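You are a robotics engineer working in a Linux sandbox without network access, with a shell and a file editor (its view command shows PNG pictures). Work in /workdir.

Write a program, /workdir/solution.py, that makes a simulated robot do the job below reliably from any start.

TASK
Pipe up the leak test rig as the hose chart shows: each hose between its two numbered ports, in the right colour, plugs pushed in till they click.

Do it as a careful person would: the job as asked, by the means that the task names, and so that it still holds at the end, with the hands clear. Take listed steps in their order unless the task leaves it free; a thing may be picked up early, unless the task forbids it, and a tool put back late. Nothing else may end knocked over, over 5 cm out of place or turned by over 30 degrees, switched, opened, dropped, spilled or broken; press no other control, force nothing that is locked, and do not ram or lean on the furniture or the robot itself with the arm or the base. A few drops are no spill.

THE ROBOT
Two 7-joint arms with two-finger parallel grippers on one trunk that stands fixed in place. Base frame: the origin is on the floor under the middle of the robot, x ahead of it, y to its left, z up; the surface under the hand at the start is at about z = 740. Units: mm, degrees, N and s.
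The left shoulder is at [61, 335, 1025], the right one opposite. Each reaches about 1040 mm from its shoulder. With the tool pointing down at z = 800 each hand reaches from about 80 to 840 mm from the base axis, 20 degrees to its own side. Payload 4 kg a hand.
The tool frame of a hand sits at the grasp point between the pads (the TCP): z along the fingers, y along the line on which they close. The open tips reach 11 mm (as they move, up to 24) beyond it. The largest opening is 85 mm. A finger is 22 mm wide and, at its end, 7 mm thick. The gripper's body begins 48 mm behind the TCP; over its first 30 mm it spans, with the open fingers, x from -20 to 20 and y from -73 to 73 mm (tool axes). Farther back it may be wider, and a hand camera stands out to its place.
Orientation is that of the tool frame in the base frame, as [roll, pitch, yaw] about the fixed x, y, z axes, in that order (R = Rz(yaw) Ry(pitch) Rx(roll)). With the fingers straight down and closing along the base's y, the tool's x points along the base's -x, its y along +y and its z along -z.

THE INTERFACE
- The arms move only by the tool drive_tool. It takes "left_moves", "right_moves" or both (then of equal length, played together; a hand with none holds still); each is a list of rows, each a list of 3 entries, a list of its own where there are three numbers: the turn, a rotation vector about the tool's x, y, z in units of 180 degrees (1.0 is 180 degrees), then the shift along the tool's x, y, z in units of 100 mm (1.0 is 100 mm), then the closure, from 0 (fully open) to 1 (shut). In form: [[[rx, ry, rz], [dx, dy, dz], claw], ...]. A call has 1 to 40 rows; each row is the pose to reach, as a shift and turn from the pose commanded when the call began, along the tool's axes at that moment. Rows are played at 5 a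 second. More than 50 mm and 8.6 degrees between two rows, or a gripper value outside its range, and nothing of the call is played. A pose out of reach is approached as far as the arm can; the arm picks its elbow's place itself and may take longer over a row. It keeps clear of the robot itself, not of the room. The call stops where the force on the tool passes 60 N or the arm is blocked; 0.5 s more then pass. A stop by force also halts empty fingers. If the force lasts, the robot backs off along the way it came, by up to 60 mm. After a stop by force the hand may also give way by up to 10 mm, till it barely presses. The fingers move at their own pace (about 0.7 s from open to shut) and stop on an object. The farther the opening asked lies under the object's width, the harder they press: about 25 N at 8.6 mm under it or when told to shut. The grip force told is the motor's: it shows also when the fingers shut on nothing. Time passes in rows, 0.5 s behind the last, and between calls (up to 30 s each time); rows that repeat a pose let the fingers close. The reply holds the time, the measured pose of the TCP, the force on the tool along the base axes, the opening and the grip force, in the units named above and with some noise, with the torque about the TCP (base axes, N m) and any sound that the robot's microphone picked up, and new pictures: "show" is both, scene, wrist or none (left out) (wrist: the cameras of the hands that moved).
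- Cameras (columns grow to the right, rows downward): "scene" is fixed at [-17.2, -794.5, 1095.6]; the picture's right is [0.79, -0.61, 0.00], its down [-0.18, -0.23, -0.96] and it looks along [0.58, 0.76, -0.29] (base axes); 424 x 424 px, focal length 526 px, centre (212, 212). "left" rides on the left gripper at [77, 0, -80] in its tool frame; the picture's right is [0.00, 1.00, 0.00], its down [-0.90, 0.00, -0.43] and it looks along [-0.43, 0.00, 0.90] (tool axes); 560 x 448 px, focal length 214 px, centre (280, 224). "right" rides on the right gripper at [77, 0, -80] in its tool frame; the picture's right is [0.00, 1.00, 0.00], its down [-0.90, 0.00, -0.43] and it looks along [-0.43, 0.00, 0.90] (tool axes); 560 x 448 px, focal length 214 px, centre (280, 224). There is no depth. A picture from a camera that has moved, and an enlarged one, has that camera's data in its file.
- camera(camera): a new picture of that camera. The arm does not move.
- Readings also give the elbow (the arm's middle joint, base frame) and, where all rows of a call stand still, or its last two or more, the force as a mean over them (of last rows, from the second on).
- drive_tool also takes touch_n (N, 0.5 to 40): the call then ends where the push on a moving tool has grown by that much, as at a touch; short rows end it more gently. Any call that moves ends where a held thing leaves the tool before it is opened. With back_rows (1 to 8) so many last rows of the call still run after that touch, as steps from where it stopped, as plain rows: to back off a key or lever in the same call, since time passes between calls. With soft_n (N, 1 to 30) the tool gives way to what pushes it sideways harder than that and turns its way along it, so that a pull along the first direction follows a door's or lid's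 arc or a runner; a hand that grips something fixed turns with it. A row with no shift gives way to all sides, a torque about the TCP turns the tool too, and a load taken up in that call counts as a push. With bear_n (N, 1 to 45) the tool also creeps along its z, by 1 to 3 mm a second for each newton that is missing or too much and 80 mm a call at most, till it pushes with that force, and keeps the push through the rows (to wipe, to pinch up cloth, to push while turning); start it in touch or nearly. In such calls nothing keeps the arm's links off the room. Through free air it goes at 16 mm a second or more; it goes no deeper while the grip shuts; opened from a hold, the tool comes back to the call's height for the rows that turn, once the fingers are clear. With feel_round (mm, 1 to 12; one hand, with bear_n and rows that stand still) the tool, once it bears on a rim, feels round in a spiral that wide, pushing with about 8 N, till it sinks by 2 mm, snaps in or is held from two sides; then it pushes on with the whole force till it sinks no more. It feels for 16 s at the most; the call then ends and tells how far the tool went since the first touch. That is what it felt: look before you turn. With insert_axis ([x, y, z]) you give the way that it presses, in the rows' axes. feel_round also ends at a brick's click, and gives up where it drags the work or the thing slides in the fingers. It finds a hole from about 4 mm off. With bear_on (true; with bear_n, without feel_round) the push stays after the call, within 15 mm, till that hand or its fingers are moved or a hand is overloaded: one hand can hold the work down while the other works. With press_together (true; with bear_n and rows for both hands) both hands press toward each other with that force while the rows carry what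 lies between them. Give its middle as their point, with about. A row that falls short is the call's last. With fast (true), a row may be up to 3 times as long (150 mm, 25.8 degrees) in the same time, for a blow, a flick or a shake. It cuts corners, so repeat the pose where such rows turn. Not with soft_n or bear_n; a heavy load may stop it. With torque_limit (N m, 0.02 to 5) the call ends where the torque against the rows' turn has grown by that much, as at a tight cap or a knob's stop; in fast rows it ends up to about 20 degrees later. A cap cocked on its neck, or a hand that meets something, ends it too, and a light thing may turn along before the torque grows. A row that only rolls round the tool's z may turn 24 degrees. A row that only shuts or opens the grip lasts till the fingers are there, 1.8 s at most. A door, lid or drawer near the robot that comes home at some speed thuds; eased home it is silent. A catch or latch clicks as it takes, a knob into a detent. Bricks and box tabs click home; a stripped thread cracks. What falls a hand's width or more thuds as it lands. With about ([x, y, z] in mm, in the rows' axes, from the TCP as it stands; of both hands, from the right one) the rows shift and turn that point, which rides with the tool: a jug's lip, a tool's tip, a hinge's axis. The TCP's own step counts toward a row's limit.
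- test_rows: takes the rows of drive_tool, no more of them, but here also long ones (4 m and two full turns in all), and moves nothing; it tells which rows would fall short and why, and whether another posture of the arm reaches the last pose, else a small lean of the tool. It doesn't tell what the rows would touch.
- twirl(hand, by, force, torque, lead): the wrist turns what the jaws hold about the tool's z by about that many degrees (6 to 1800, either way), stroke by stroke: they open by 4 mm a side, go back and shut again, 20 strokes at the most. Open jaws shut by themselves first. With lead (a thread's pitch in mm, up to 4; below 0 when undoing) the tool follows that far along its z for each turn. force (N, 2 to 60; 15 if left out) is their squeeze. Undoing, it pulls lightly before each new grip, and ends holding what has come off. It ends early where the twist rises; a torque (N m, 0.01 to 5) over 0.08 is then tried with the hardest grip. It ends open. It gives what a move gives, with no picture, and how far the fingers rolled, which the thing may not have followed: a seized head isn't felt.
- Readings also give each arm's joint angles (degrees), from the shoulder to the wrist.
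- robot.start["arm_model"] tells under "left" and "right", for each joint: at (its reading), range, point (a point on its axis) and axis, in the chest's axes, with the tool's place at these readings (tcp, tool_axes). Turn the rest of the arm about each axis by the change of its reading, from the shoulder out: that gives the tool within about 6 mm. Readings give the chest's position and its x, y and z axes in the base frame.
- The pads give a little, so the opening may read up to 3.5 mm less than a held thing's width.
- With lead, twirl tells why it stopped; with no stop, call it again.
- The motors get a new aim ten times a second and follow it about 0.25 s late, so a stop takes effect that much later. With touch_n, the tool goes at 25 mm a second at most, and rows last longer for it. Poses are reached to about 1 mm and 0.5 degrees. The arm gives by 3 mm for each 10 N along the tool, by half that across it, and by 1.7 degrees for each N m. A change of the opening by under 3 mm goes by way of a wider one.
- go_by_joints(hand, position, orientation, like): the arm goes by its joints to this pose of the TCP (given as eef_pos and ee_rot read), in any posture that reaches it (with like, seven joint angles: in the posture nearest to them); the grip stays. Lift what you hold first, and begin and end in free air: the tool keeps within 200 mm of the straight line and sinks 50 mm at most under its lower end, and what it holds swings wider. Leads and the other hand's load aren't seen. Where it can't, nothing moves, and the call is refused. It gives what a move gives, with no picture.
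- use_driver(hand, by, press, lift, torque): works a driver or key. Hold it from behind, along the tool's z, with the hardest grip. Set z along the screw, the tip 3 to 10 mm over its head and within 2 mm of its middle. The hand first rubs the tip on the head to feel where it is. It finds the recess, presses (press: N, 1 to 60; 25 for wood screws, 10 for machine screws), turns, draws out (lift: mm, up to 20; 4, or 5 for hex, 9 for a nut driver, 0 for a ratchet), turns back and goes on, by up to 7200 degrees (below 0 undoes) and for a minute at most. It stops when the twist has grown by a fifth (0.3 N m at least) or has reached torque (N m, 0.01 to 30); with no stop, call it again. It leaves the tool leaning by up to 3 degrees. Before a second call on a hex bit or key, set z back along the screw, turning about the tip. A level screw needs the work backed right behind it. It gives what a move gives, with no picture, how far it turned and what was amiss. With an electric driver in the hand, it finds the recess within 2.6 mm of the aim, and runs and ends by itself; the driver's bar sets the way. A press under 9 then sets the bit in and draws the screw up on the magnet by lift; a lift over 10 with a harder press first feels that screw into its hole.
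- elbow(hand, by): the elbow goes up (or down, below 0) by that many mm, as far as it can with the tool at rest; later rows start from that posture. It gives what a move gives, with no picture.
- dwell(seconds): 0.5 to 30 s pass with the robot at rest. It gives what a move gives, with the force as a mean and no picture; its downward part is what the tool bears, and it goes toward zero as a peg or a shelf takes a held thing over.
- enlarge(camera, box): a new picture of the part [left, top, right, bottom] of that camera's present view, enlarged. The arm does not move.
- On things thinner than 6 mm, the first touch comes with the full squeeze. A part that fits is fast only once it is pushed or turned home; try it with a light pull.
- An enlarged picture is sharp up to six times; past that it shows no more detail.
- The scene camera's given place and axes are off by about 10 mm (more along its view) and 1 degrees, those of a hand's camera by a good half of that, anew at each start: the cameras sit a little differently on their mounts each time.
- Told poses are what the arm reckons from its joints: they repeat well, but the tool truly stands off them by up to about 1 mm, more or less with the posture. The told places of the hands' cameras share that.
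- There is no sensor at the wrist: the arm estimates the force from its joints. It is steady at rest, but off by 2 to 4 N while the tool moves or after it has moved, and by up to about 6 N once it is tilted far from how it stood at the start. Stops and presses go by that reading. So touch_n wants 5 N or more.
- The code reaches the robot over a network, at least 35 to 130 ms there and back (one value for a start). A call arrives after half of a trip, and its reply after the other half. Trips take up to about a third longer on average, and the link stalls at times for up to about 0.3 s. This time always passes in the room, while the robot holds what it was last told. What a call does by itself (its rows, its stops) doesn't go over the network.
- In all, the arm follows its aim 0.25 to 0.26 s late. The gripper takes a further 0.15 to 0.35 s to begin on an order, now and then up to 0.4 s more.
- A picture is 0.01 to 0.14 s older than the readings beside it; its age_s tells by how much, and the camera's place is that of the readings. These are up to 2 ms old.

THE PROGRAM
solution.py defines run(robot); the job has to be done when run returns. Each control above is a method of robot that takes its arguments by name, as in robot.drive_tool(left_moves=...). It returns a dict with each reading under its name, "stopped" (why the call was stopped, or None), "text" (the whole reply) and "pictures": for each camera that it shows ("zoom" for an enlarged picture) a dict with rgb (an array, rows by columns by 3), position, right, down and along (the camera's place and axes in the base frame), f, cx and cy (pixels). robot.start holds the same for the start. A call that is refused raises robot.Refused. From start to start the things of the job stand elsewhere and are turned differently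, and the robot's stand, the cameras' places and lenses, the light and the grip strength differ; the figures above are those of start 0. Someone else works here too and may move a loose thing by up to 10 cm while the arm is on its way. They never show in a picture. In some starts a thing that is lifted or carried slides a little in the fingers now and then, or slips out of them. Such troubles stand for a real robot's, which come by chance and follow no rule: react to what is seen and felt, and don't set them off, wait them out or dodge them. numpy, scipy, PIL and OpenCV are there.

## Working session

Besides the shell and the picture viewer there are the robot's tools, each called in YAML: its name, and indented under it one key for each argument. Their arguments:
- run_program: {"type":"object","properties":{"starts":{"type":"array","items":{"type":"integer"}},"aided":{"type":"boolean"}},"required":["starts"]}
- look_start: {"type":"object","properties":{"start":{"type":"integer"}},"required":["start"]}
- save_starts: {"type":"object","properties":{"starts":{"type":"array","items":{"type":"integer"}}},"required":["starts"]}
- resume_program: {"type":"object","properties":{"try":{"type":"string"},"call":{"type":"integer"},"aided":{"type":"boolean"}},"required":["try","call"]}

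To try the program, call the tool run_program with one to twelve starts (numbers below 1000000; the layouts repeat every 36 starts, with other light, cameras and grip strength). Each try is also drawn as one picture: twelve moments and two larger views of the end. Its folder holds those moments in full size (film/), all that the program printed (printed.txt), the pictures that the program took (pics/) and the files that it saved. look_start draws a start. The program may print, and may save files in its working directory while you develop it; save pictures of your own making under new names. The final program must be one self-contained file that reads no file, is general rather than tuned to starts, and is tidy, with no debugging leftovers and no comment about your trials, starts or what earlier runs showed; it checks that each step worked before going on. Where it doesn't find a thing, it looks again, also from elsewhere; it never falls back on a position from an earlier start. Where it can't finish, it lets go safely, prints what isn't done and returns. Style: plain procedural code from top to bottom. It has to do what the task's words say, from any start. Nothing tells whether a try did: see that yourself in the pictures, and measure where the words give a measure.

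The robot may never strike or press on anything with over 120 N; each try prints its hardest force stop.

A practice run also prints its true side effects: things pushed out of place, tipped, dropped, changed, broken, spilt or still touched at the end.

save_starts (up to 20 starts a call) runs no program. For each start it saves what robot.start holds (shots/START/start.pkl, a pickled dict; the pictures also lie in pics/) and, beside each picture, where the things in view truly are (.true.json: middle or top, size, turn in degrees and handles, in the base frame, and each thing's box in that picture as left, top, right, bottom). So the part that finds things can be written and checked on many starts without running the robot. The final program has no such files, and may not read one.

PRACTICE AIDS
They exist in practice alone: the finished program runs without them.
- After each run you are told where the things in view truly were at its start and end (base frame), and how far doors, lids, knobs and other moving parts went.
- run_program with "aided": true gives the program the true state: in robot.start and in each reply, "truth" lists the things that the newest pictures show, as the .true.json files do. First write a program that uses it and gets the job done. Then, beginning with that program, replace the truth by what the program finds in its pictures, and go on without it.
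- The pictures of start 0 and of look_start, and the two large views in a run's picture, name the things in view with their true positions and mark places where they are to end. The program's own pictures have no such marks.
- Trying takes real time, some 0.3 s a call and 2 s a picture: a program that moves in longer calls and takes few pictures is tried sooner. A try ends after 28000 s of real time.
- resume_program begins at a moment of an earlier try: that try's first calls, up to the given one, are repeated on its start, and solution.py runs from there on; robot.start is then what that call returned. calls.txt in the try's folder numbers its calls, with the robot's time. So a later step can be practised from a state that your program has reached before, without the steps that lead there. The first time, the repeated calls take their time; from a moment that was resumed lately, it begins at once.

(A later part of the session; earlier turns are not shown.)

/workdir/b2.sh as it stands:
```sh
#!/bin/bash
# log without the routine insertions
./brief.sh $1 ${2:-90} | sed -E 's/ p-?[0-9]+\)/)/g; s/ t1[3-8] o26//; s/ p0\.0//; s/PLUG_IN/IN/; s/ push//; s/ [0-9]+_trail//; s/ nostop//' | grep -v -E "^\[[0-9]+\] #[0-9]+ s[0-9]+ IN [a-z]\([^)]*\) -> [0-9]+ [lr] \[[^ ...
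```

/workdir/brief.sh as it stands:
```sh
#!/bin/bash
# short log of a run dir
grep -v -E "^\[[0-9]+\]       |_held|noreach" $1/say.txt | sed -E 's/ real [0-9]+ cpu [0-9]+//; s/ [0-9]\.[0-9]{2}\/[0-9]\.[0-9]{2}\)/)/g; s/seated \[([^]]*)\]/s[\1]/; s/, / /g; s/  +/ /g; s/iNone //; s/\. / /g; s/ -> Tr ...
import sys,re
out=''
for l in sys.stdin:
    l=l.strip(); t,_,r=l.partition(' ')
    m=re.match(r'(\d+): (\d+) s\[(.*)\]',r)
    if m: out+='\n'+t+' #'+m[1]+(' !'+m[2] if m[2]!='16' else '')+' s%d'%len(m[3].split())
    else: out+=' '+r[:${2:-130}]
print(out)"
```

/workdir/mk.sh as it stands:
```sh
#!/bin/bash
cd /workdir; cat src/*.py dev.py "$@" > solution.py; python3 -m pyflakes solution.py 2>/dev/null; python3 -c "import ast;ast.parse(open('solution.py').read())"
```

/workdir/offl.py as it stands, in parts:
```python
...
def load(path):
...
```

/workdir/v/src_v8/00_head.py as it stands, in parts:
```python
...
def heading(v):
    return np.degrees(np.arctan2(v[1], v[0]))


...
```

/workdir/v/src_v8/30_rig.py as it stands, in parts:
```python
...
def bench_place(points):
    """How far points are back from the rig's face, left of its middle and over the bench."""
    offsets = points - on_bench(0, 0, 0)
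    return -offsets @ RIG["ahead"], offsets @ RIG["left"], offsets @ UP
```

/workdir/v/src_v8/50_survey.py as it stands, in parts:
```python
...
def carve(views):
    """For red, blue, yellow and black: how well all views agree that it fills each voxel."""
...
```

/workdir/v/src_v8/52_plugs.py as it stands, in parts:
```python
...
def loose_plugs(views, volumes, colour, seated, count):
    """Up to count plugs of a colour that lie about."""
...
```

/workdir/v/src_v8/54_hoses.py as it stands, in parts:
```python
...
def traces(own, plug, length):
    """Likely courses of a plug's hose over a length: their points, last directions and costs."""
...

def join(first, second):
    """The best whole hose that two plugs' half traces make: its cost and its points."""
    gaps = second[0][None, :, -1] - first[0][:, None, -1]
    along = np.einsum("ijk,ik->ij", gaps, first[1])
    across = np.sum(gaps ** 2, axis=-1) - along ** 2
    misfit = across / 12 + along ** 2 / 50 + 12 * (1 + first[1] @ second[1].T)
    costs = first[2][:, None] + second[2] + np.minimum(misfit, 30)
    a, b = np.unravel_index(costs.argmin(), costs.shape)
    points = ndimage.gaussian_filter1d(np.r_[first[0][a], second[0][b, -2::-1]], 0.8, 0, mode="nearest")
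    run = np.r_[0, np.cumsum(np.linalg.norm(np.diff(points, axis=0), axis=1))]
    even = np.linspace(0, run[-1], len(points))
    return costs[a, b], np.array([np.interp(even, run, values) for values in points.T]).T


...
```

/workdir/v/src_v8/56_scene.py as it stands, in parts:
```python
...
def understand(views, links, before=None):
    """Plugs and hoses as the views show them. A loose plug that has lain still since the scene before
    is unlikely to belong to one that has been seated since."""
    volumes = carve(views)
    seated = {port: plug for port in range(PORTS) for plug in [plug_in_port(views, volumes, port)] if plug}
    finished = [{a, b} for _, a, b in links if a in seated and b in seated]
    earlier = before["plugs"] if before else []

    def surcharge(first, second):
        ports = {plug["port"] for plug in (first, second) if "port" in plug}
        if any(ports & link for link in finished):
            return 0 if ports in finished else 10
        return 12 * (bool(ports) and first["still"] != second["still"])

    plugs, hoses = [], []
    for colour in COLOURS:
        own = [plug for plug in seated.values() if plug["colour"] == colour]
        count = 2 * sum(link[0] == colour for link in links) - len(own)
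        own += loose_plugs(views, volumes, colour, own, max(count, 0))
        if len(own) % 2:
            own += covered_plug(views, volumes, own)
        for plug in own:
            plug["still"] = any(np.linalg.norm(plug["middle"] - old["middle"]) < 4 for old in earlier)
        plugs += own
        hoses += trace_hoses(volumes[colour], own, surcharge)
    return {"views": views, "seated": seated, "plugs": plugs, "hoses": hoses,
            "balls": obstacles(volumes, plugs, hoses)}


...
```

View /workdir/v/m.png

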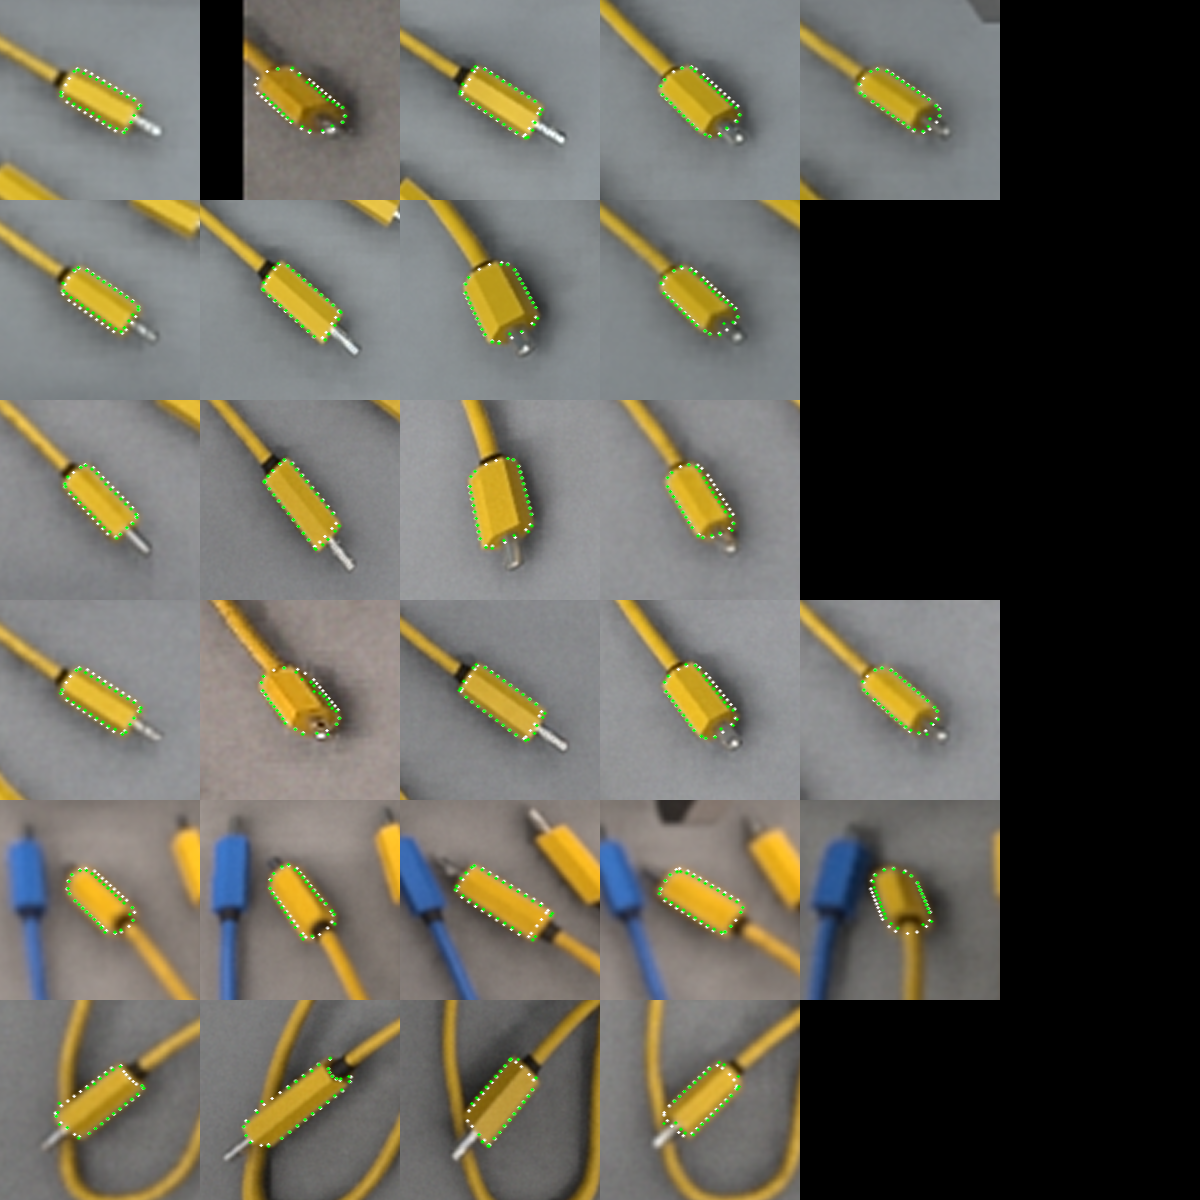

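```bash
cd /workdir && for s in 194 208 198; do echo "== $s"; ./b2.sh runs/032_start$s 170 | tail -n +2 | cut -c1-330; done
```

```text
== 194
[65] #002 s0 PARK b(124,268,9 y12) b(118,231,10 y19) l [296 206 4.] i34 y97 t30 o20 r3.8 p0.9 w5.3 to [415 259 37.] trail True
[115] #004 s0 PARK y(107,153,9 y-39) y(97,173,12 y-12) -> park False LAY_OUT y(107,153,9 y-39) y(97,173,12 y-12) [] l [208 194 4.] i18 y-11 t0 o20 r4.9 p3.9 w5.5 to [229 216 36.] UNWIND left [176.0 -38.0 95.0 107.0 40.0 73.0 88.0] -> [26.0 18.0 -33.0 104.0 11.0 61.0 116.0] True []
[164] #005 s0 PARK y(116,211,9 y-2) y(116,160,8 y-5) l [299 193 5.] i34 y95 t30 o20 r4.8 p0.8 w5.3 to [415 169 37.] trail True
[396] #015 s4 PARK r(115,-70,9 y-4) r(112,-24,8 y-4) r [295 -36 2.] i34 y-99 t30 o20 r6.4 p0.7 w5.3 to [415 -36 39.] trail True
[530] #021 s6 IN b(233,247,12 y-15) -> 6 -> plug_in False LAY_OUT b(233,247,12 y-15) b(238,268,8 y17) [111.0 1.0] l [335 240 2.] i15 y10 t0 o20 r4.1 p11.6 w5.5 to [214 176 38.]
[572] #022 s6 IN b(109,174,9 y3) -> 6 l [116 174 8.] y3 t16 o20 r3.9 p1.9 w13.9 x 13.0 F-1 push S -2.4 F-22 short {'left': ([38.0 111.0 47.0] [13.1 0.5 2.8] 1.5 [-2.4 -0.4 2.0])} []
[762] #031 s10 IN r(105,-262,9 y28) -> 11 -> plug_in False LAY_OUT r(119,-244,10 y57) r(105,-262,9 y28) [-109.0 1.0] r [ 176 -328 18.] i15 y54 t0 o20 r4.3 p2.8 w5.3 to [ 214 -114 32.]
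[806] #032 s10 PARK r(96,-357,9 y-96) r(58,-349,10 y-63) -> park False LAY_OUT r(96,-357,9 y-96) r(58,-349,10 y-63) [] r [ 86 -241 14.] i18 y-89 t0 o20 r4.5 p3.8 w5.3 to [ 229 -294 32.]
[851] #033 s10 PARK r(115,-369,8 y-8) r(113,-292,12 y4) r [ 293 -322 11.] i34 y-95 t30 o20 r5.7 p2.2 w5.3 to [ 385 -326 31.] trail True
[1074] #043 s14 IN r(212,-290,10 y5) -> 13 r [ 211 -290 10.] y9 t21 o26 r20.0 p3.0 w15.1 S -0.7 F-1
[1163] #047 s16
== 208
[70] #002 s0 PARK y(103,128,9 y-17) y(90,172,9 y-17) -> park False LAY_OUT y(103,128,9 y-17) y(90,172,9 y-17) [] l [106 129 9.] y-17 r10.7 w13.9
[112] #003 s0 PARK y(228,407,8 y93) y(194,406,9 y98) l [215 232 12.] i30 y129 t15 o14 r3.3 p5.0 w5.3 to [406 383 31.] trail True
[163] #005 s0 PARK y(115,186,10 y5) y(116,155,9 y-26) l [289 208 9.] i34 y72 t30 o20 r3.4 p1.1 w5.3 to [415 158 34.] trail True
[207] #007 s0 PARK b(76,223,8 y1) b(82,269,9 y-0) l [260 238 2.] i34 y97 t30 o20 r3.8 p0.8 w5.3 to [415 263 39.] trail True
[513] #021 s6 PARK b(163,-172,9 y-18) b(147,-105,14 y-7) l [332 -99 2.] i34 y73 t30 o20 r7.1 p0.9 w5.3 to [ 415 -167 39.] trail True
[559] #023 s6 PARK r(69,-87,9 y23) r(67,-110,10 y-6) r [ 243 -128 5.] i34 y-82 t30 o20 r7.4 p0.8 w4.7 to [415 -82 36.] trail True
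[689] #029 s8 IN b(234,-156,8 y-5) -> 7 l [ 245 -155 8.] y-8 t19 o20 r3.0 p5.6 w14.9 S 0.6 F-3
[862] #037 s12 IN r(239,-105,10 y-21) -> 12 -> plug_in False LAY_OUT r(233,-83,9 y9) r(239,-105,10 y-21) [-156.0 1.0] r [332 -98 16.] i15 y7 t0 o20 r4.0 p4.6 w5.3 to [ 214 -274 32.]
[1088] #046 s16
== 198
[61] #002 s0 PARK b(149,274,9 y-22) b(162,237,9 y-22) l [326 320 9.] i34 y69 t30 o20 r4.8 p1.4 w5.7 to [409 408 33.] trail True
[110] #004 s0 PARK y(121,133,9 y-7) y(115,179,9 y-8) l [300 179 3.] i34 y79 t30 o20 r6.3 p0.7 w5.1 to [415 168 38.] trail True
[154] #006 s0 IN y(98,323,10 y-130) -> 1 -> plug_in False LAY_OUT y(146,370,9 y-139) y(98,323,10 y-130) [331.0 4.0] l [113 400 8.] i4 y42 t0 o20 r9.0 p0.1 w5.1 to [159 326 32.]
[205] #007 s0 IN y(119,300,10 y-36) -> 1 l [127 306 10.] y-36 t16 o20 r0.7 p8.3 -> False 0.0 CARRY FAILED 0.0 []
[238] #008 s0 IN y(112,301,8 y-33) -> 1 -> plug_in False LAY_OUT y(112,301,8 y-33) y(126,277,9 y-25) [331.0 6.0] l [150 326 8.] i4 y-33 t0 o20 r7.3 p0.2 w5.1 to [159 326 33.]
[456] #017 s4 PARK r(126,-48,9 y-10) r(134,-93,9 y-11) l [308 -33 3.] i33 y74 t30 o20 r7.5 p1.0 w5.1 to [415 -46 38.] trail True
[955] #039 s14 IN r(232,-19,9 y3) -> 13 r [235 -19 9.] y3 r15.7 w14.0 S -3.8 F-22 short {'right': ([31.0 -197.0 48.0] [11.5 -0.5 2.0] 1.5 [-2.2 -0.6 1.7])} []
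[1046] #043 s16
```

```bash
cd /workdir && python3 tv.py 3 32:208:2,3:250:230 32:194:2,4:220:230 32:198:2,4:280:230
```

```text
(no output)
```

View /workdir/v/m.png

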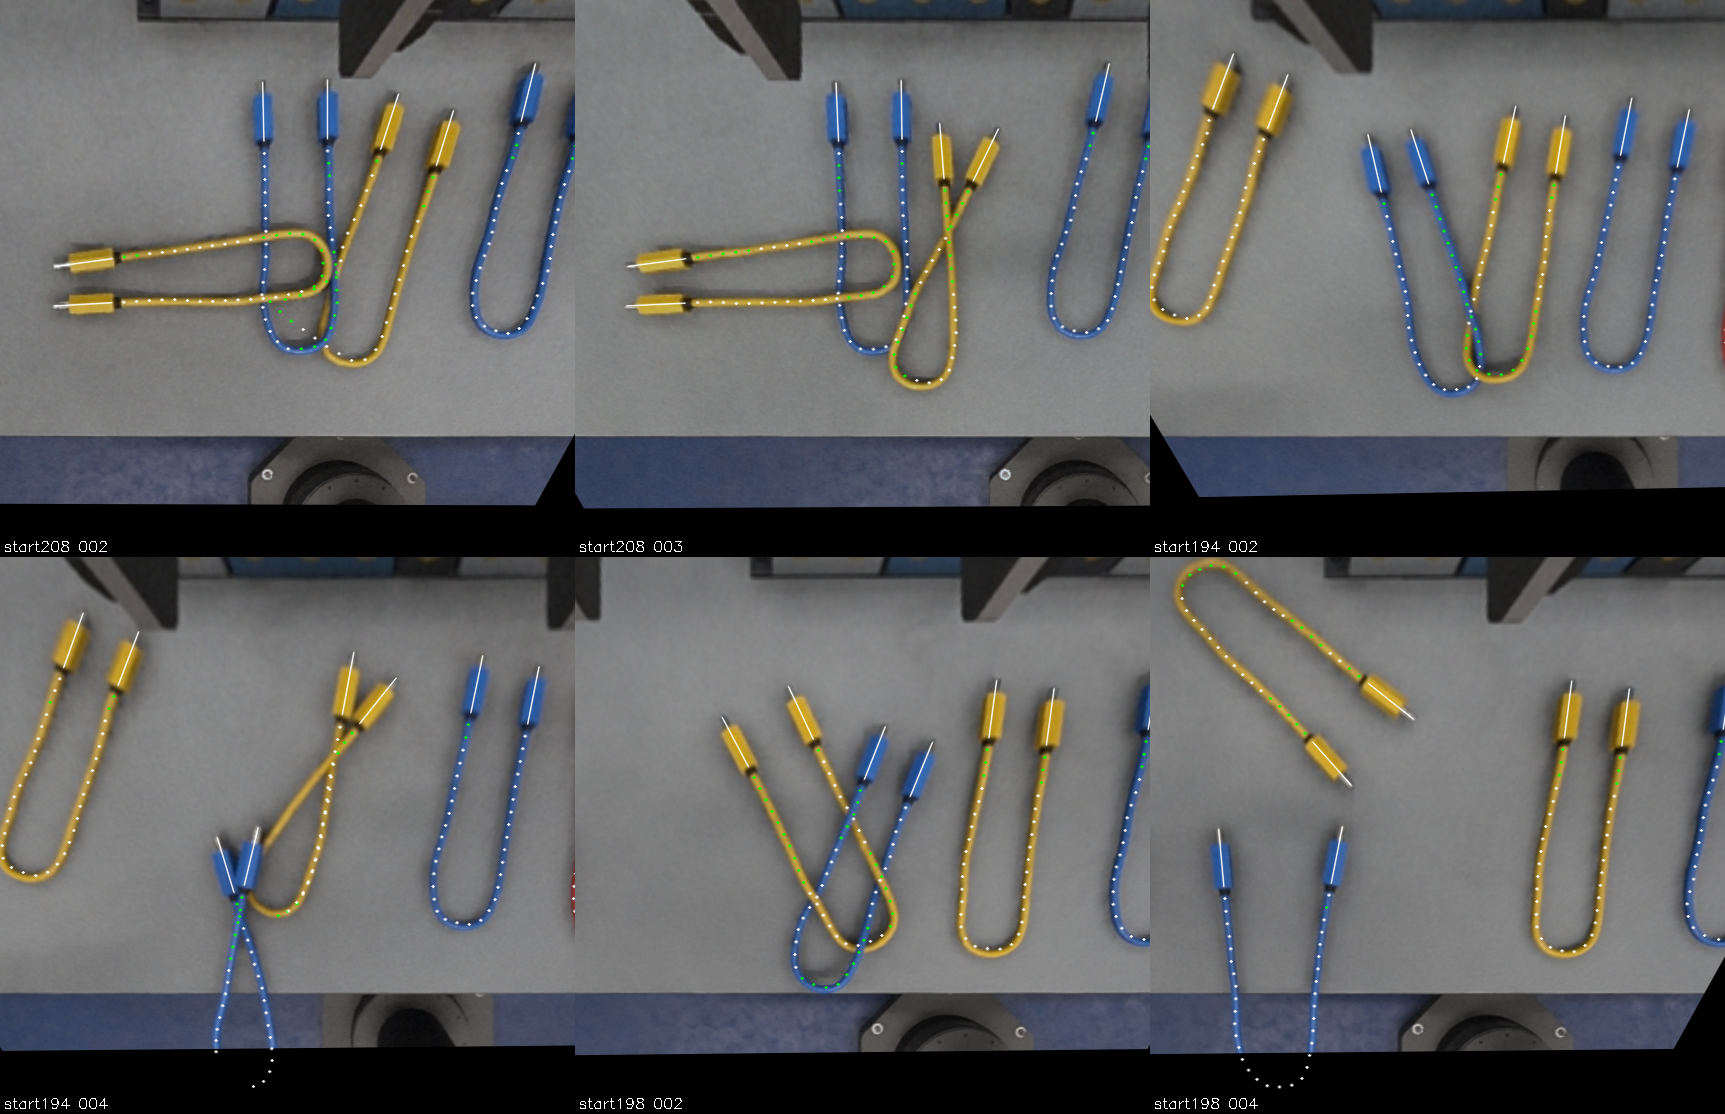

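```bash
cd /workdir && python3 - <<'EOF'
p='src/54_hoses.py'; s=open(p).read()
s=s.replace('''def join(first, second):''','''def right_way_round(own, plug):
    """The plug, turned end for end if its hose plainly leaves it at what was taken for its nose."""
    turned = dict(plug, nose=-plug["nose"])
    return turned if traces(own, plug, 60)[2][0] > 15 and traces(own, turned, 60)[2][0] < 5 else plug


def join(first, second):''')
open(p,'w').write(s)
p='src/56_scene.py'; s=open(p).read()
s=s.replace('''        own += loose_plugs(views, volumes, colour, own, max(count, 0))
''','''        own += [right_way_round(volumes[colour], plug)
                for plug in loose_plugs(views, volumes, colour, own, max(count, 0))]
''')
open(p,'w').write(s)
EOF
cat > t27.py <<'EOF'
from offl import *
part=int(sys.argv[1]); rows=[]
for r in sorted(glob.glob('runs/028_*')+glob.glob('runs/03[0-2]_*'))[part::2]:
    for f in sorted(glob.glob(r+'/*_scene.pkl'))[:3]:
        d=load(f); V=carve(d['views'])
        for p in d['scene']['plugs']:
            if 'port' in p: continue
            a=traces(V[p['colour']],p,60)[2][0]
            if a>7: print(f[5:-10],p['colour'],np.round(bench_place(p['middle'])),'yaw %.0f fwd %.1f turned %.1f'%(heading(p['nose']),a,traces(V[p['colour']],dict(p,nose=-p['nose']),60)[2][0]),flush=True)
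            rows.append(a)
print(len(rows),np.percentile(rows,[50,90,99]))
EOF
export OMP_NUM_THREADS=1; (python3 t27.py 0 > v/t27a.txt 2>&1 &  python3 t27.py 1 > v/t27b.txt 2>&1; wait); cat v/t27a.txt v/t27b.txt
```

```text
028_start154/002 blue [103. 119.   8.] yaw -8 fwd 8.1 turned 21.8
028_start154/003 blue [102. 118.   8.] yaw -8 fwd 8.9 turned 21.8
028_start159/004 blue [57. 53.  9.] yaw 2 fwd 10.1 turned 22.9
030_start164/002 blue [ 47. 158.   8.] yaw 6 fwd 8.6 turned 13.5
031_start185/002 blue [125.  12.   8.] yaw 19 fwd 10.5 turned 21.9
031_start185/004 blue [125.  13.   8.] yaw 20 fwd 10.0 turned 21.9
031_start185/006 blue [126.  12.   9.] yaw 20 fwd 10.0 turned 21.8
032_start211/002 blue [ 172. -100.    8.] yaw 1 fwd 8.4 turned 21.9
032_start211/004 blue [ 173. -100.    9.] yaw 1 fwd 9.2 turned 21.8
032_start211/006 blue [ 173. -100.    9.] yaw 0 fwd 9.0 turned 21.9
1144 [0.7  1.76 6.83]
028_start149/002 blue [125.  12.   8.] yaw 20 fwd 10.1 turned 21.8
028_start149/004 blue [125.  12.   9.] yaw 20 fwd 10.1 turned 21.9
028_start149/006 blue [125.  12.   9.] yaw 21 fwd 10.1 turned 21.9
030_start166/003 yellow [ 94. 146.   9.] yaw -75 fwd 8.5 turned 21.8
030_start168/003 blue [125. 258.  11.] yaw -92 fwd 7.9 turned 21.7
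031_start184/002 yellow [103. 189.   8.] yaw 4 fwd 7.1 turned 21.8
031_start190/002 blue [103. 119.   9.] yaw -8 fwd 7.7 turned 21.9
031_start190/003 blue [102. 118.   9.] yaw -7 fwd 8.4 turned 21.9
031_start190/004 blue [103. 119.   8.] yaw -7 fwd 7.1 turned 21.9
032_start201/002 yellow [ 79. 196.  11.] yaw -138 fwd 21.3 turned 1.3
032_start208/002 red [  62. -101.    9.] yaw 2 fwd 9.6 turned 22.8
032_start208/003 red [  62. -101.    9.] yaw 3 fwd 10.6 turned 22.9
032_start208/005 red [  62. -101.    9.] yaw 2 fwd 10.0 turned 22.8
1145 [0.77 2.   7.11]
```

```bash
cd /workdir && cp -r src v/src_v9 && ./mk.sh
```

```text
(no output)
```

run_program:
  starts: [217,226,230,232,234,237,238,240,241,244,246,249]

```text
start 217: the program ran to its end; ended at 995 s after 752 calls; force stops 0; side effects: none; picture: runs/033_start217/film.png
truly, at the start (base frame, mm): yellow hose middle [388.0, 252.0, 744.0]; yellow hose plug middle [488.0, 306.0, 748.0], turned -74.0 degrees; yellow hose plug middle [501.0, 262.0, 748.0], turned -74.0 degrees; yellow hose middle [423.0, 154.0, 744.0]; yellow hose plug middle [528.0, 111.0, 748.0], turned -124.0 degrees; yellow hose plug middle [503.0, 73.0, 748.0], turned -124.0 degrees; blue hose middle [467.0, 272.0, 754.0]; blue hose plug middle [575.0, 249.0, 748.0], turned -112.0 degrees; blue hose plug middle [558.0, 206.0, 748.0], turned -111.0 degrees; blue hose middle [474.0, 29.0, 744.0]; blue hose plug middle [586.0, 60.0, 748.0], turned -93.0 degrees; blue hose plug middle [584.0, 14.0, 748.0], turned -93.0 degrees; blue hose middle [485.0, -240.0, 744.0]; blue hose plug middle [585.0, -186.0, 748.0], turned -74.0 degrees; blue hose plug middle [598.0, -230.0, 748.0], turned -74.0 degrees; red hose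 middle [438.0, -70.0, 744.0]
truly, at the end (base frame, mm): yellow hose middle [520.0, 238.0, 757.0]; yellow hose plug middle [630.0, 282.0, 770.0], turned -90.0 degrees; yellow hose plug middle [630.0, 194.0, 770.0], turned -90.0 degrees; yellow hose middle [520.0, 196.0, 759.0]; yellow hose plug middle [630.0, 240.0, 770.0], turned -90.0 degrees; yellow hose plug middle [630.0, 152.0, 770.0], turned -90.0 degrees; blue hose middle [521.0, 22.0, 762.0]; blue hose plug middle [630.0, 62.0, 770.0], turned -90.0 degrees; blue hose plug middle [630.0, -26.0, 770.0], turned -90.0 degrees; blue hose middle [528.0, 15.0, 756.0]; blue hose plug middle [630.0, 109.0, 770.0], turned -89.0 degrees; blue hose plug middle [630.0, -68.0, 770.0], turned -91.0 degrees; blue hose middle [522.0, -49.0, 762.0]; blue hose plug middle [630.0, 15.0, 770.0], turned -90.0 degrees; blue hose plug middle [630.0, -115.0, 770.0], turned -91.0 degrees; red hose middle [522.0, -314.0, 761.0]
All hoses are plugged in as the chart shows.

start 226: the program ran to its end; ended at 978 s after 784 calls; force stops 0; side effects: none; picture: runs/033_start226/film.png
truly, at the start (base frame, mm): yellow hose middle [500.0, 389.0, 744.0]; yellow hose plug middle [605.0, 432.0, 748.0], turned -79.0 degrees; yellow hose plug middle [614.0, 387.0, 748.0], turned -79.0 degrees; yellow hose middle [472.0, 149.0, 744.0]; yellow hose plug middle [582.0, 167.0, 748.0], turned -91.0 degrees; yellow hose plug middle [584.0, 148.0, 748.0], turned -80.0 degrees; blue hose middle [537.0, 261.0, 744.0]; blue hose plug middle [644.0, 301.0, 748.0], turned -79.0 degrees; blue hose plug middle [648.0, 267.0, 748.0], turned -74.0 degrees; blue hose middle [538.0, 208.0, 746.0]; blue hose plug middle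 [651.0, 211.0, 748.0], turned -100.0 degrees; blue hose plug middle [645.0, 170.0, 748.0], turned -98.0 degrees; blue hose middle [551.0, -71.0, 744.0]; blue hose plug middle [665.0, -68.0, 748.0], turned -100.0 degrees; blue hose plug middle [657.0, -113.0, 748.0], turned -100.0 degrees; red hose middle [566.0, 28.0, 744.0]
truly, at the end (base frame, mm): yellow hose middle [620.0, 338.0, 756.0]; yellow hose plug middle [730.0, 383.0, 770.0], turned -90.0 degrees; yellow hose plug middle [730.0, 294.0, 770.0], turned -90.0 degrees; yellow hose middle [619.0, 296.0, 759.0]; yellow hose plug middle [729.0, 341.0, 770.0], turned -90.0 degrees; yellow hose plug middle [730.0, 252.0, 770.0], turned -90.0 degrees; blue hose middle [620.0, 118.0, 758.0]; blue hose plug middle [730.0, 163.0, 770.0], turned -90.0 degrees; blue hose plug middle [730.0, 74.0, 770.0], turned -90.0 degrees; blue hose middle [627.0, 121.0, 756.0]; blue hose plug middle [730.0, 209.0, 770.0], turned -89.0 degrees; blue hose plug middle [730.0, 32.0, 770.0], turned -91.0 degrees; blue hose middle [622.0, 51.0, 761.0]; blue hose plug middle [730.0, 116.0, 770.0], turned -89.0 degrees; blue hose plug middle [730.0, -15.0, 770.0], turned -90.0 degrees; red hose middle [622.0, -214.0, 760.0]
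All hoses are plugged in as the chart shows.

start 230: the program ran to its end; ended at 1120 s after 939 calls; force stops 0; side effects: none; picture: runs/033_start230/film.png
truly, at the start (base frame, mm): yellow hose middle [426.0, 361.0, 744.0]; yellow hose plug middle [538.0, 343.0, 748.0], turned -111.0 degrees; yellow hose plug middle [522.0, 300.0, 748.0], turned -111.0 degrees; yellow hose middle [382.0, 115.0, 747.0]; yellow hose plug middle [496.0, 115.0, 748.0], turned -102.0 degrees; yellow hose plug middle [488.0, 74.0, 748.0], turned -100.0 degrees; blue hose middle [369.0, 174.0, 746.0]; blue hose plug middle [474.0, 221.0, 748.0], turned -77.0 degrees; blue hose plug middle [479.0, 184.0, 749.0], turned -71.0 degrees; blue hose middle [389.0, 21.0, 744.0]; blue hose plug middle [502.0, 22.0, 748.0], turned -101.0 degrees; blue hose plug middle [493.0, -23.0, 748.0], turned -101.0 degrees; blue hose middle [336.0, -223.0, 744.0]; blue hose plug middle [433.0, -164.0, 748.0], turned -70.0 degrees; blue hose plug middle [449.0, -207.0, 748.0], turned -70.0 degrees; red hose middle [372.0, -88.0, 744.0]
truly, at the end (base frame, mm): yellow hose middle [470.0, 239.0, 756.0]; yellow hose plug middle [580.0, 282.0, 770.0], turned -89.0 degrees; yellow hose plug middle [580.0, 194.0, 770.0], turned -91.0 degrees; yellow hose middle [470.0, 196.0, 763.0]; yellow hose plug middle [580.0, 152.0, 770.0], turned 90.0 degrees; yellow hose plug middle [580.0, 241.0, 770.0], turned 90.0 degrees; blue hose middle [470.0, 19.0, 758.0]; blue hose plug middle [580.0, -26.0, 770.0], turned -90.0 degrees; blue hose middle [477.0, 21.0, 756.0]; blue hose plug middle [580.0, 109.0, 770.0], turned -89.0 degrees; blue hose plug middle [580.0, -68.0, 770.0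], turned -92.0 degrees; blue hose middle [472.0, -49.0, 761.0]; blue hose plug middle [580.0, 16.0, 770.0], turned -90.0 degrees; blue hose plug middle [580.0, -115.0, 770.0], turned -91.0 degrees; red hose middle [472.0, -269.0, 759.0]; red hose plug middle [580.0, -205.0, 770.0], turned -89.0 degrees
All hoses are plugged in as the chart shows.

start 232: the program ran to its end; ended at 963 s after 773 calls; force stops 0; side effects: none; picture: runs/033_start232/film.png
truly, at the start (base frame, mm): yellow hose middle [505.0, 293.0, 746.0]; yellow hose plug middle [616.0, 314.0, 748.0], turned -90.0 degrees; yellow hose plug middle [617.0, 285.0, 748.0], turned -83.0 degrees; yellow hose middle [536.0, 76.0, 744.0]; yellow hose plug middle [645.0, 109.0, 748.0], turned -85.0 degrees; yellow hose plug middle [649.0, 64.0, 748.0], turned -85.0 degrees; blue hose middle [487.0, 230.0, 744.0]; blue hose plug middle [585.0, 180.0, 748.0], turned -129.0 degrees; blue hose plug middle [577.0, 163.0, 748.0], turned -117.0 degrees; blue hose middle [512.0, 8.0, 744.0]; blue hose plug middle [625.0, 23.0, 748.0], turned -94.0 degrees; blue hose plug middle [622.0, -23.0, 748.0], turned -94.0 degrees; blue hose middle [412.0, -162.0, 744.0]; blue hose plug middle [524.0, -146.0, 748.0], turned -94.0 degrees; blue hose plug middle [522.0, -191.0, 748.0], turned -93.0 degrees; red hose middle [524.0, -111.0, 745.0]
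truly, at the end (base frame, mm): yellow hose middle [586.0, 170.0, 762.0]; yellow hose plug middle [680.0, 240.0, 770.0], turned -88.0 degrees; yellow hose plug middle [680.0, 152.0, 770.0], turned -92.0 degrees; yellow hose middle [570.0, 237.0, 755.0]; yellow hose plug middle [680.0, 282.0, 770.0], turned -90.0 degrees; yellow hose plug middle [680.0, 193.0, 770.0], turned -90.0 degrees; blue hose middle [570.0, 18.0, 758.0]; blue hose plug middle [680.0, 62.0, 770.0], turned -90.0 degrees; blue hose plug middle [680.0, -26.0, 770.0], turned -90.0 degrees; blue hose middle [577.0, 21.0, 755.0]; blue hose plug middle [680.0, 109.0, 770.0], turned -89.0 degrees; blue hose plug middle [680.0, -68.0, 770.0], turned -91.0 degrees; blue hose middle [572.0, -49.0, 760.0]; blue hose plug middle [680.0, 15.0, 770.0], turned -90.0 degrees; blue hose plug middle [680.0, -115.0, 770.0], turned -91.0 degrees; red hose middle [587.0, -235.0, 762.0]
All hoses are plugged in as the chart shows.

start 234: the program ran to its end; ended at 944 s after 768 calls; force stops 0; side effects: none; picture: runs/033_start234/film.png
truly, at the start (base frame, mm): yellow hose middle [467.0, 407.0, 748.0]; yellow hose plug middle [556.0, 482.0, 749.0], turned -62.0 degrees; yellow hose plug middle [578.0, 430.0, 748.0], turned -64.0 degrees; yellow hose middle [468.0, 272.0, 744.0]; yellow hose plug middle [581.0, 280.0, 748.0], turned -98.0 degrees; yellow hose plug middle [575.0, 234.0, 748.0], turned -98.0 degrees; blue hose middle [437.0, 395.0, 747.0]; blue hose plug middle [548.0, 374.0, 749.0], turned -111.0 degrees; blue hose plug middle [535.0, 337.0, 748.0], turned -112.0 degrees; blue hose middle [476.0, 147.0, 744.0]; blue hose plug middle [589.0, 153.0, 748.0],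 turned -98.0 degrees; blue hose plug middle [582.0, 108.0, 748.0], turned -98.0 degrees; blue hose middle [529.0, -42.0, 744.0]; blue hose plug middle [641.0, -23.0, 748.0], turned -92.0 degrees; blue hose plug middle [639.0, -69.0, 748.0], turned -92.0 degrees; red hose middle [457.0, 50.0, 744.0]
truly, at the end (base frame, mm): yellow hose middle [569.0, 346.0, 759.0]; yellow hose plug middle [680.0, 391.0, 770.0], turned -90.0 degrees; yellow hose plug middle [680.0, 302.0, 770.0], turned -90.0 degrees; yellow hose middle [570.0, 389.0, 757.0]; yellow hose plug middle [680.0, 433.0, 770.0], turned -90.0 degrees; yellow hose plug middle [680.0, 344.0, 770.0], turned -90.0 degrees; blue hose middle [570.0, 169.0, 759.0]; blue hose plug middle [680.0, 213.0, 770.0], turned -90.0 degrees; blue hose plug middle [680.0, 124.0, 770.0], turned -90.0 degrees; blue hose middle [577.0, 171.0, 756.0]; blue hose plug middle [680.0, 259.0, 770.0], turned -89.0 degrees; blue hose plug middle [680.0, 82.0, 770.0], turned -92.0 degrees; blue hose middle [572.0, 101.0, 762.0]; blue hose plug middle [680.0, 166.0, 770.0], turned -90.0 degrees; blue hose plug middle [680.0, 35.0, 770.0], turned -91.0 degrees; red hose middle [572.0, -164.0, 761.0]
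All hoses are plugged in as the chart shows.

start 237: the program ran to its end; ended at 974 s after 750 calls; force stops 0; side effects: none; picture: runs/033_start237/film.png
truly, at the start (base frame, mm): yellow hose middle [430.0, 350.0, 744.0]; yellow hose plug middle [540.0, 377.0, 748.0], turned -88.0 degrees; yellow hose plug middle [542.0, 331.0, 748.0], turned -88.0 degrees; yellow hose middle [530.0, 128.0, 763.0]; yellow hose plug middle [616.0, 199.0, 750.0], turned -140.0 degrees; yellow hose plug middle [636.0, 155.0, 747.0], turned -20.0 degrees; blue hose middle [517.0, 236.0, 744.0]; blue hose plug middle [623.0, 279.0, 748.0], turned -80.0 degrees; blue hose plug middle [631.0, 233.0, 748.0], turned -80.0 degrees; blue hose middle [506.0, 105.0, 748.0]; blue hose plug middle [594.0, 37.0, 748.0], turned -137.0 degrees; blue hose plug middle [582.0, 24.0, 748.0], turned -126.0 degrees; blue hose middle [484.0, -150.0, 744.0]; blue hose plug middle [596.0, -131.0, 748.0], turned -92.0 degrees; blue hose plug middle [594.0, -177.0, 748.0], turned -92.0 degrees; red hose middle [466.0, -41.0, 744.0]
truly, at the end (base frame, mm): yellow hose middle [570.0, 288.0, 756.0]; yellow hose plug middle [680.0, 333.0, 770.0], turned -90.0 degrees; yellow hose plug middle [680.0, 244.0, 770.0], turned -90.0 degrees; yellow hose middle [570.0, 246.0, 758.0]; yellow hose plug middle [680.0, 291.0, 770.0], turned -90.0 degrees; yellow hose plug middle [680.0, 202.0, 770.0], turned -90.0 degrees; blue hose middle [577.0, 71.0, 756.0]; blue hose plug middle [680.0, 160.0, 770.0], turned -89.0 degrees; blue hose plug middle [680.0, -18.0, 770.0], turned -91.0 degrees; blue hose middle [570.0, 68.0, 758.0]; blue hose plug middle [680.0, 113.0, 770.0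], turned -90.0 degrees; blue hose plug middle [680.0, 24.0, 770.0], turned -90.0 degrees; blue hose middle [572.0, 1.0, 761.0]; blue hose plug middle [680.0, 66.0, 770.0], turned -90.0 degrees; blue hose plug middle [680.0, -65.0, 770.0], turned -90.0 degrees; red hose middle [573.0, -264.0, 759.0]
All hoses are plugged in as the chart shows.

start 238: the program ran to its end; ended at 1043 s after 792 calls; force stops 0; side effects: none; picture: runs/033_start238/film.png
truly, at the start (base frame, mm): yellow hose middle [469.0, 379.0, 744.0]; yellow hose plug middle [583.0, 371.0, 748.0], turned -106.0 degrees; yellow hose plug middle [570.0, 327.0, 748.0], turned -106.0 degrees; yellow hose middle [499.0, 197.0, 746.0]; yellow hose plug middle [596.0, 141.0, 748.0], turned -130.0 degrees; yellow hose plug middle [585.0, 126.0, 748.0], turned -120.0 degrees; blue hose middle [508.0, 242.0, 746.0]; blue hose plug middle [616.0, 270.0, 748.0], turned -86.0 degrees; blue hose plug middle [621.0, 244.0, 748.0], turned -79.0 degrees; blue hose middle [467.0, 52.0, 744.0]; blue hose plug middle [578.0, 77.0, 748.0], turned -89.0 degrees; blue hose plug middle [579.0, 31.0, 748.0], turned -89.0 degrees; blue hose middle [447.0, -126.0, 744.0]; blue hose plug middle [560.0, -133.0, 748.0], turned -106.0 degrees; blue hose plug middle [548.0, -178.0, 748.0], turned -105.0 degrees; red hose middle [530.0, -100.0, 744.0]
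truly, at the end (base frame, mm): yellow hose middle [570.0, 288.0, 756.0]; yellow hose plug middle [680.0, 333.0, 770.0], turned -90.0 degrees; yellow hose plug middle [680.0, 244.0, 770.0], turned -90.0 degrees; yellow hose middle [570.0, 246.0, 759.0]; yellow hose plug middle [680.0, 291.0, 770.0], turned -90.0 degrees; yellow hose plug middle [680.0, 202.0, 770.0], turned -90.0 degrees; blue hose middle [570.0, 68.0, 758.0]; blue hose plug middle [680.0, 113.0, 770.0], turned -90.0 degrees; blue hose plug middle [680.0, 24.0, 770.0], turned -90.0 degrees; blue hose middle [577.0, 71.0, 756.0]; blue hose plug middle [680.0, 159.0, 770.0], turned -89.0 degrees; blue hose plug middle [680.0, -18.0, 770.0], turned -92.0 degrees; blue hose middle [572.0, 0.0, 761.0]; blue hose plug middle [680.0, 66.0, 770.0], turned -90.0 degrees; blue hose plug middle [680.0, -65.0, 770.0], turned -90.0 degrees; red hose middle [580.0, -197.0, 758.0]
All hoses are plugged in as the chart shows.

start 240: the program ran to its end; ended at 1004 s after 792 calls; force stops 0; side effects: none; picture: runs/033_start240/film.png
truly, at the start (base frame, mm): yellow hose middle [585.0, 387.0, 763.0]; yellow hose plug middle [674.0, 448.0, 747.0], turned -142.0 degrees; yellow hose plug middle [686.0, 435.0, 749.0], turned 24.0 degrees; yellow hose middle [524.0, 155.0, 744.0]; yellow hose plug middle [636.0, 175.0, 748.0], turned -92.0 degrees; yellow hose plug middle [635.0, 129.0, 748.0], turned -92.0 degrees; blue hose middle [568.0, 349.0, 746.0]; blue hose plug middle [618.0, 250.0, 748.0], turned -163.0 degrees; blue hose plug middle [598.0, 241.0, 748.0], turned -155.0 degrees; blue hose middle [547.0, 25.0, 744.0]; blue hose plug middle [655.0, 62.0, 748.0], turned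 -83.0 degrees; blue hose plug middle [661.0, 17.0, 748.0], turned -83.0 degrees; blue hose middle [534.0, -169.0, 744.0]; blue hose plug middle [645.0, -144.0, 748.0], turned -89.0 degrees; blue hose plug middle [646.0, -190.0, 748.0], turned -89.0 degrees; red hose middle [522.0, -60.0, 744.0]
truly, at the end (base frame, mm): yellow hose middle [619.0, 244.0, 763.0]; yellow hose plug middle [730.0, 202.0, 770.0], turned 90.0 degrees; yellow hose plug middle [730.0, 291.0, 770.0], turned 90.0 degrees; yellow hose middle [620.0, 288.0, 757.0]; yellow hose plug middle [729.0, 333.0, 770.0], turned -90.0 degrees; yellow hose plug middle [730.0, 244.0, 770.0], turned -90.0 degrees; blue hose middle [620.0, 68.0, 759.0]; blue hose plug middle [730.0, 113.0, 770.0], turned -90.0 degrees; blue hose plug middle [730.0, 24.0, 770.0], turned -91.0 degrees; blue hose middle [627.0, 71.0, 756.0]; blue hose plug middle [730.0, 159.0, 770.0], turned -89.0 degrees; blue hose plug middle [730.0, -18.0, 770.0], turned -91.0 degrees; blue hose middle [622.0, 1.0, 761.0]; blue hose plug middle [730.0, 66.0, 770.0], turned -90.0 degrees; blue hose plug middle [730.0, -65.0, 770.0], turned -90.0 degrees; red hose middle [622.0, -264.0, 760.0]
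All hoses are plugged in as the chart shows.

start 241: the program ran to its end; ended at 905 s after 684 calls; force stops 0; side effects: none; picture: runs/033_start241/film.png
truly, at the start (base frame, mm): yellow hose middle [420.0, 237.0, 744.0]; yellow hose plug middle [507.0, 310.0, 748.0], turned -62.0 degrees; yellow hose plug middle [529.0, 269.0, 748.0], turned -62.0 degrees; yellow hose middle [474.0, 115.0, 744.0]; yellow hose plug middle [585.0, 140.0, 748.0], turned -89.0 degrees; yellow hose plug middle [585.0, 94.0, 748.0], turned -89.0 degrees; blue hose middle [503.0, 238.0, 752.0]; blue hose plug middle [615.0, 251.0, 748.0], turned -97.0 degrees; blue hose plug middle [610.0, 205.0, 749.0], turned -96.0 degrees; blue hose middle [527.0, 15.0, 744.0]; blue hose plug middle [641.0, 25.0, 748.0], turned -96.0 degrees; blue hose plug middle [636.0, -20.0, 748.0], turned -96.0 degrees; blue hose middle [457.0, -188.0, 744.0]; blue hose plug middle [571.0, -186.0, 748.0], turned -101.0 degrees; blue hose plug middle [562.0, -231.0, 748.0], turned -101.0 degrees; red hose middle [467.0, -99.0, 744.0]
truly, at the end (base frame, mm): yellow hose middle [570.0, 239.0, 757.0]; yellow hose plug middle [680.0, 283.0, 770.0], turned -90.0 degrees; yellow hose plug middle [680.0, 194.0, 770.0], turned -90.0 degrees; yellow hose middle [569.0, 196.0, 759.0]; yellow hose plug middle [680.0, 241.0, 770.0], turned -90.0 degrees; yellow hose plug middle [680.0, 152.0, 770.0], turned -90.0 degrees; blue hose middle [570.0, 18.0, 760.0]; blue hose plug middle [680.0, 63.0, 770.0], turned -90.0 degrees; blue hose plug middle [680.0, -26.0, 770.0], turned -90.0 degrees; blue hose middle [577.0, 21.0, 756.0]; blue hose plug middle [680.0, 109.0, 770.0], turned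 -89.0 degrees; blue hose plug middle [680.0, -68.0, 770.0], turned -91.0 degrees; blue hose middle [572.0, -49.0, 761.0]; blue hose plug middle [680.0, 16.0, 770.0], turned -90.0 degrees; blue hose plug middle [680.0, -115.0, 770.0], turned -91.0 degrees; red hose middle [572.0, -314.0, 761.0]
All hoses are plugged in as the chart shows.

start 244: the program ran to its end; ended at 1056 s after 810 calls; force stops 0; side effects: none; picture: runs/033_start244/film.png
truly, at the start (base frame, mm): yellow hose middle [491.0, 400.0, 748.0]; yellow hose plug middle [464.0, 511.0, 748.0], turned 3.0 degrees; yellow hose plug middle [498.0, 511.0, 748.0], turned 8.0 degrees; yellow hose middle [493.0, 284.0, 744.0]; yellow hose plug middle [606.0, 273.0, 748.0], turned -107.0 degrees; yellow hose plug middle [593.0, 229.0, 748.0], turned -107.0 degrees; blue hose middle [504.0, 343.0, 746.0]; blue hose plug middle [614.0, 372.0, 748.0], turned -88.0 degrees; blue hose plug middle [616.0, 321.0, 748.0], turned -89.0 degrees; blue hose middle [516.0, 165.0, 744.0]; blue hose plug middle [630.0, 162.0, 748.0], turned -103.0 degrees; blue hose plug middle [619.0, 118.0, 748.0], turned -103.0 degrees; blue hose middle [434.0, -13.0, 744.0]; blue hose plug middle [550.0, -4.0, 754.0], turned -97.0 degrees; blue hose plug middle [534.0, -72.0, 748.0], turned -108.0 degrees; red hose middle [523.0, 18.0, 746.0]
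truly, at the end (base frame, mm): yellow hose middle [570.0, 346.0, 758.0]; yellow hose plug middle [680.0, 391.0, 770.0], turned -90.0 degrees; yellow hose plug middle [680.0, 301.0, 769.0], turned -90.0 degrees; yellow hose middle [570.0, 388.0, 760.0]; yellow hose plug middle [680.0, 344.0, 770.0], turned 90.0 degrees; yellow hose plug middle [680.0, 432.0, 770.0], turned 90.0 degrees; blue hose middle [570.0, 169.0, 758.0]; blue hose plug middle [680.0, 212.0, 770.0], turned -90.0 degrees; blue hose plug middle [680.0, 124.0, 770.0], turned -90.0 degrees; blue hose middle [577.0, 171.0, 756.0]; blue hose plug middle [680.0, 259.0, 770.0], turned -89.0 degrees; blue hose plug middle [680.0, 82.0, 770.0], turned -91.0 degrees; blue hose middle [572.0, 100.0, 760.0]; blue hose plug middle [680.0, 165.0, 770.0], turned -89.0 degrees; blue hose plug middle [680.0, 35.0, 770.0], turned -90.0 degrees; red hose middle [572.0, -120.0, 757.0]
All hoses are plugged in as the chart shows.

start 246: the program ran to its end; ended at 934 s after 726 calls; force stops 0; side effects: none; picture: runs/033_start246/film.png
truly, at the start (base frame, mm): yellow hose middle [378.0, 274.0, 744.0]; yellow hose plug middle [491.0, 276.0, 748.0], turned -101.0 degrees; yellow hose plug middle [483.0, 231.0, 748.0], turned -101.0 degrees; yellow hose middle [478.0, 50.0, 744.0]; yellow hose plug middle [590.0, 67.0, 748.0], turned -93.0 degrees; yellow hose plug middle [588.0, 21.0, 748.0], turned -93.0 degrees; blue hose middle [453.0, 132.0, 744.0]; blue hose plug middle [560.0, 169.0, 748.0], turned -83.0 degrees; blue hose plug middle [566.0, 123.0, 748.0], turned -83.0 degrees; blue hose middle [408.0, -63.0, 744.0]; blue hose plug middle [518.0, -35.0, 748.0], turned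 -87.0 degrees; blue hose plug middle [520.0, -81.0, 748.0], turned -87.0 degrees; blue hose middle [432.0, -227.0, 747.0]; blue hose plug middle [546.0, -238.0, 748.0], turned -107.0 degrees; blue hose plug middle [526.0, -294.0, 748.0], turned -115.0 degrees; red hose middle [455.0, -213.0, 747.0]
truly, at the end (base frame, mm): yellow hose middle [520.0, 188.0, 756.0]; yellow hose plug middle [630.0, 233.0, 770.0], turned -90.0 degrees; yellow hose plug middle [630.0, 144.0, 770.0], turned -90.0 degrees; yellow hose middle [520.0, 146.0, 758.0]; yellow hose plug middle [630.0, 191.0, 770.0], turned -90.0 degrees; yellow hose plug middle [630.0, 102.0, 770.0], turned -90.0 degrees; blue hose middle [520.0, -33.0, 758.0]; blue hose plug middle [630.0, 13.0, 770.0], turned -90.0 degrees; blue hose plug middle [630.0, -76.0, 770.0], turned -90.0 degrees; blue hose middle [527.0, -29.0, 756.0]; blue hose plug middle [630.0, 59.0, 770.0], turned -89.0 degrees; blue hose plug middle [630.0, -118.0, 770.0], turned -91.0 degrees; blue hose middle [522.0, -99.0, 761.0]; blue hose plug middle [630.0, -34.0, 770.0], turned -90.0 degrees; blue hose plug middle [630.0, -165.0, 770.0], turned -90.0 degrees; red hose middle [523.0, -364.0, 759.0]
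All hoses are plugged in as the chart shows.

start 249: the program ran to its end; ended at 916 s after 721 calls; force stops 0; side effects: none; picture: runs/033_start249/film.png
truly, at the start (base frame, mm): yellow hose middle [391.0, 307.0, 744.0]; yellow hose plug middle [503.0, 326.0, 748.0], turned -92.0 degrees; yellow hose plug middle [502.0, 280.0, 748.0], turned -92.0 degrees; yellow hose middle [398.0, 133.0, 748.0]; yellow hose plug middle [505.0, 118.0, 750.0], turned 91.0 degrees; yellow hose plug middle [501.0, 93.0, 748.0], turned 61.0 degrees; blue hose middle [417.0, 218.0, 744.0]; blue hose plug middle [530.0, 229.0, 748.0], turned -96.0 degrees; blue hose plug middle [525.0, 183.0, 748.0], turned -96.0 degrees; blue hose middle [398.0, 24.0, 744.0]; blue hose plug middle [506.0, 6.0, 748.0], turned -112.0 degrees; blue hose plug middle [504.0, -14.0, 748.0], turned -100.0 degrees; blue hose middle [386.0, -249.0, 746.0]; blue hose plug middle [486.0, -188.0, 748.0], turned -70.0 degrees; blue hose plug middle [500.0, -245.0, 749.0], turned -76.0 degrees; red hose middle [415.0, -133.0, 744.0]
truly, at the end (base frame, mm): yellow hose middle [470.0, 239.0, 757.0]; yellow hose plug middle [580.0, 283.0, 770.0], turned -90.0 degrees; yellow hose plug middle [580.0, 194.0, 770.0], turned -90.0 degrees; yellow hose middle [469.0, 196.0, 763.0]; yellow hose plug middle [580.0, 152.0, 770.0], turned 90.0 degrees; yellow hose plug middle [580.0, 240.0, 770.0], turned 91.0 degrees; blue hose middle [470.0, 19.0, 759.0]; blue hose plug middle [580.0, 63.0, 770.0], turned -90.0 degrees; blue hose plug middle [580.0, -26.0, 770.0], turned -91.0 degrees; blue hose middle [477.0, 21.0, 756.0]; blue hose plug middle [580.0, 109.0, 770.0], turned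 -89.0 degrees; blue hose plug middle [580.0, -68.0, 770.0], turned -92.0 degrees; blue hose middle [472.0, -49.0, 762.0]; blue hose plug middle [580.0, 16.0, 770.0], turned -90.0 degrees; blue hose plug middle [580.0, -115.0, 770.0], turned -91.0 degrees; red hose middle [472.0, -314.0, 761.0]
All hoses are plugged in as the chart shows.
```

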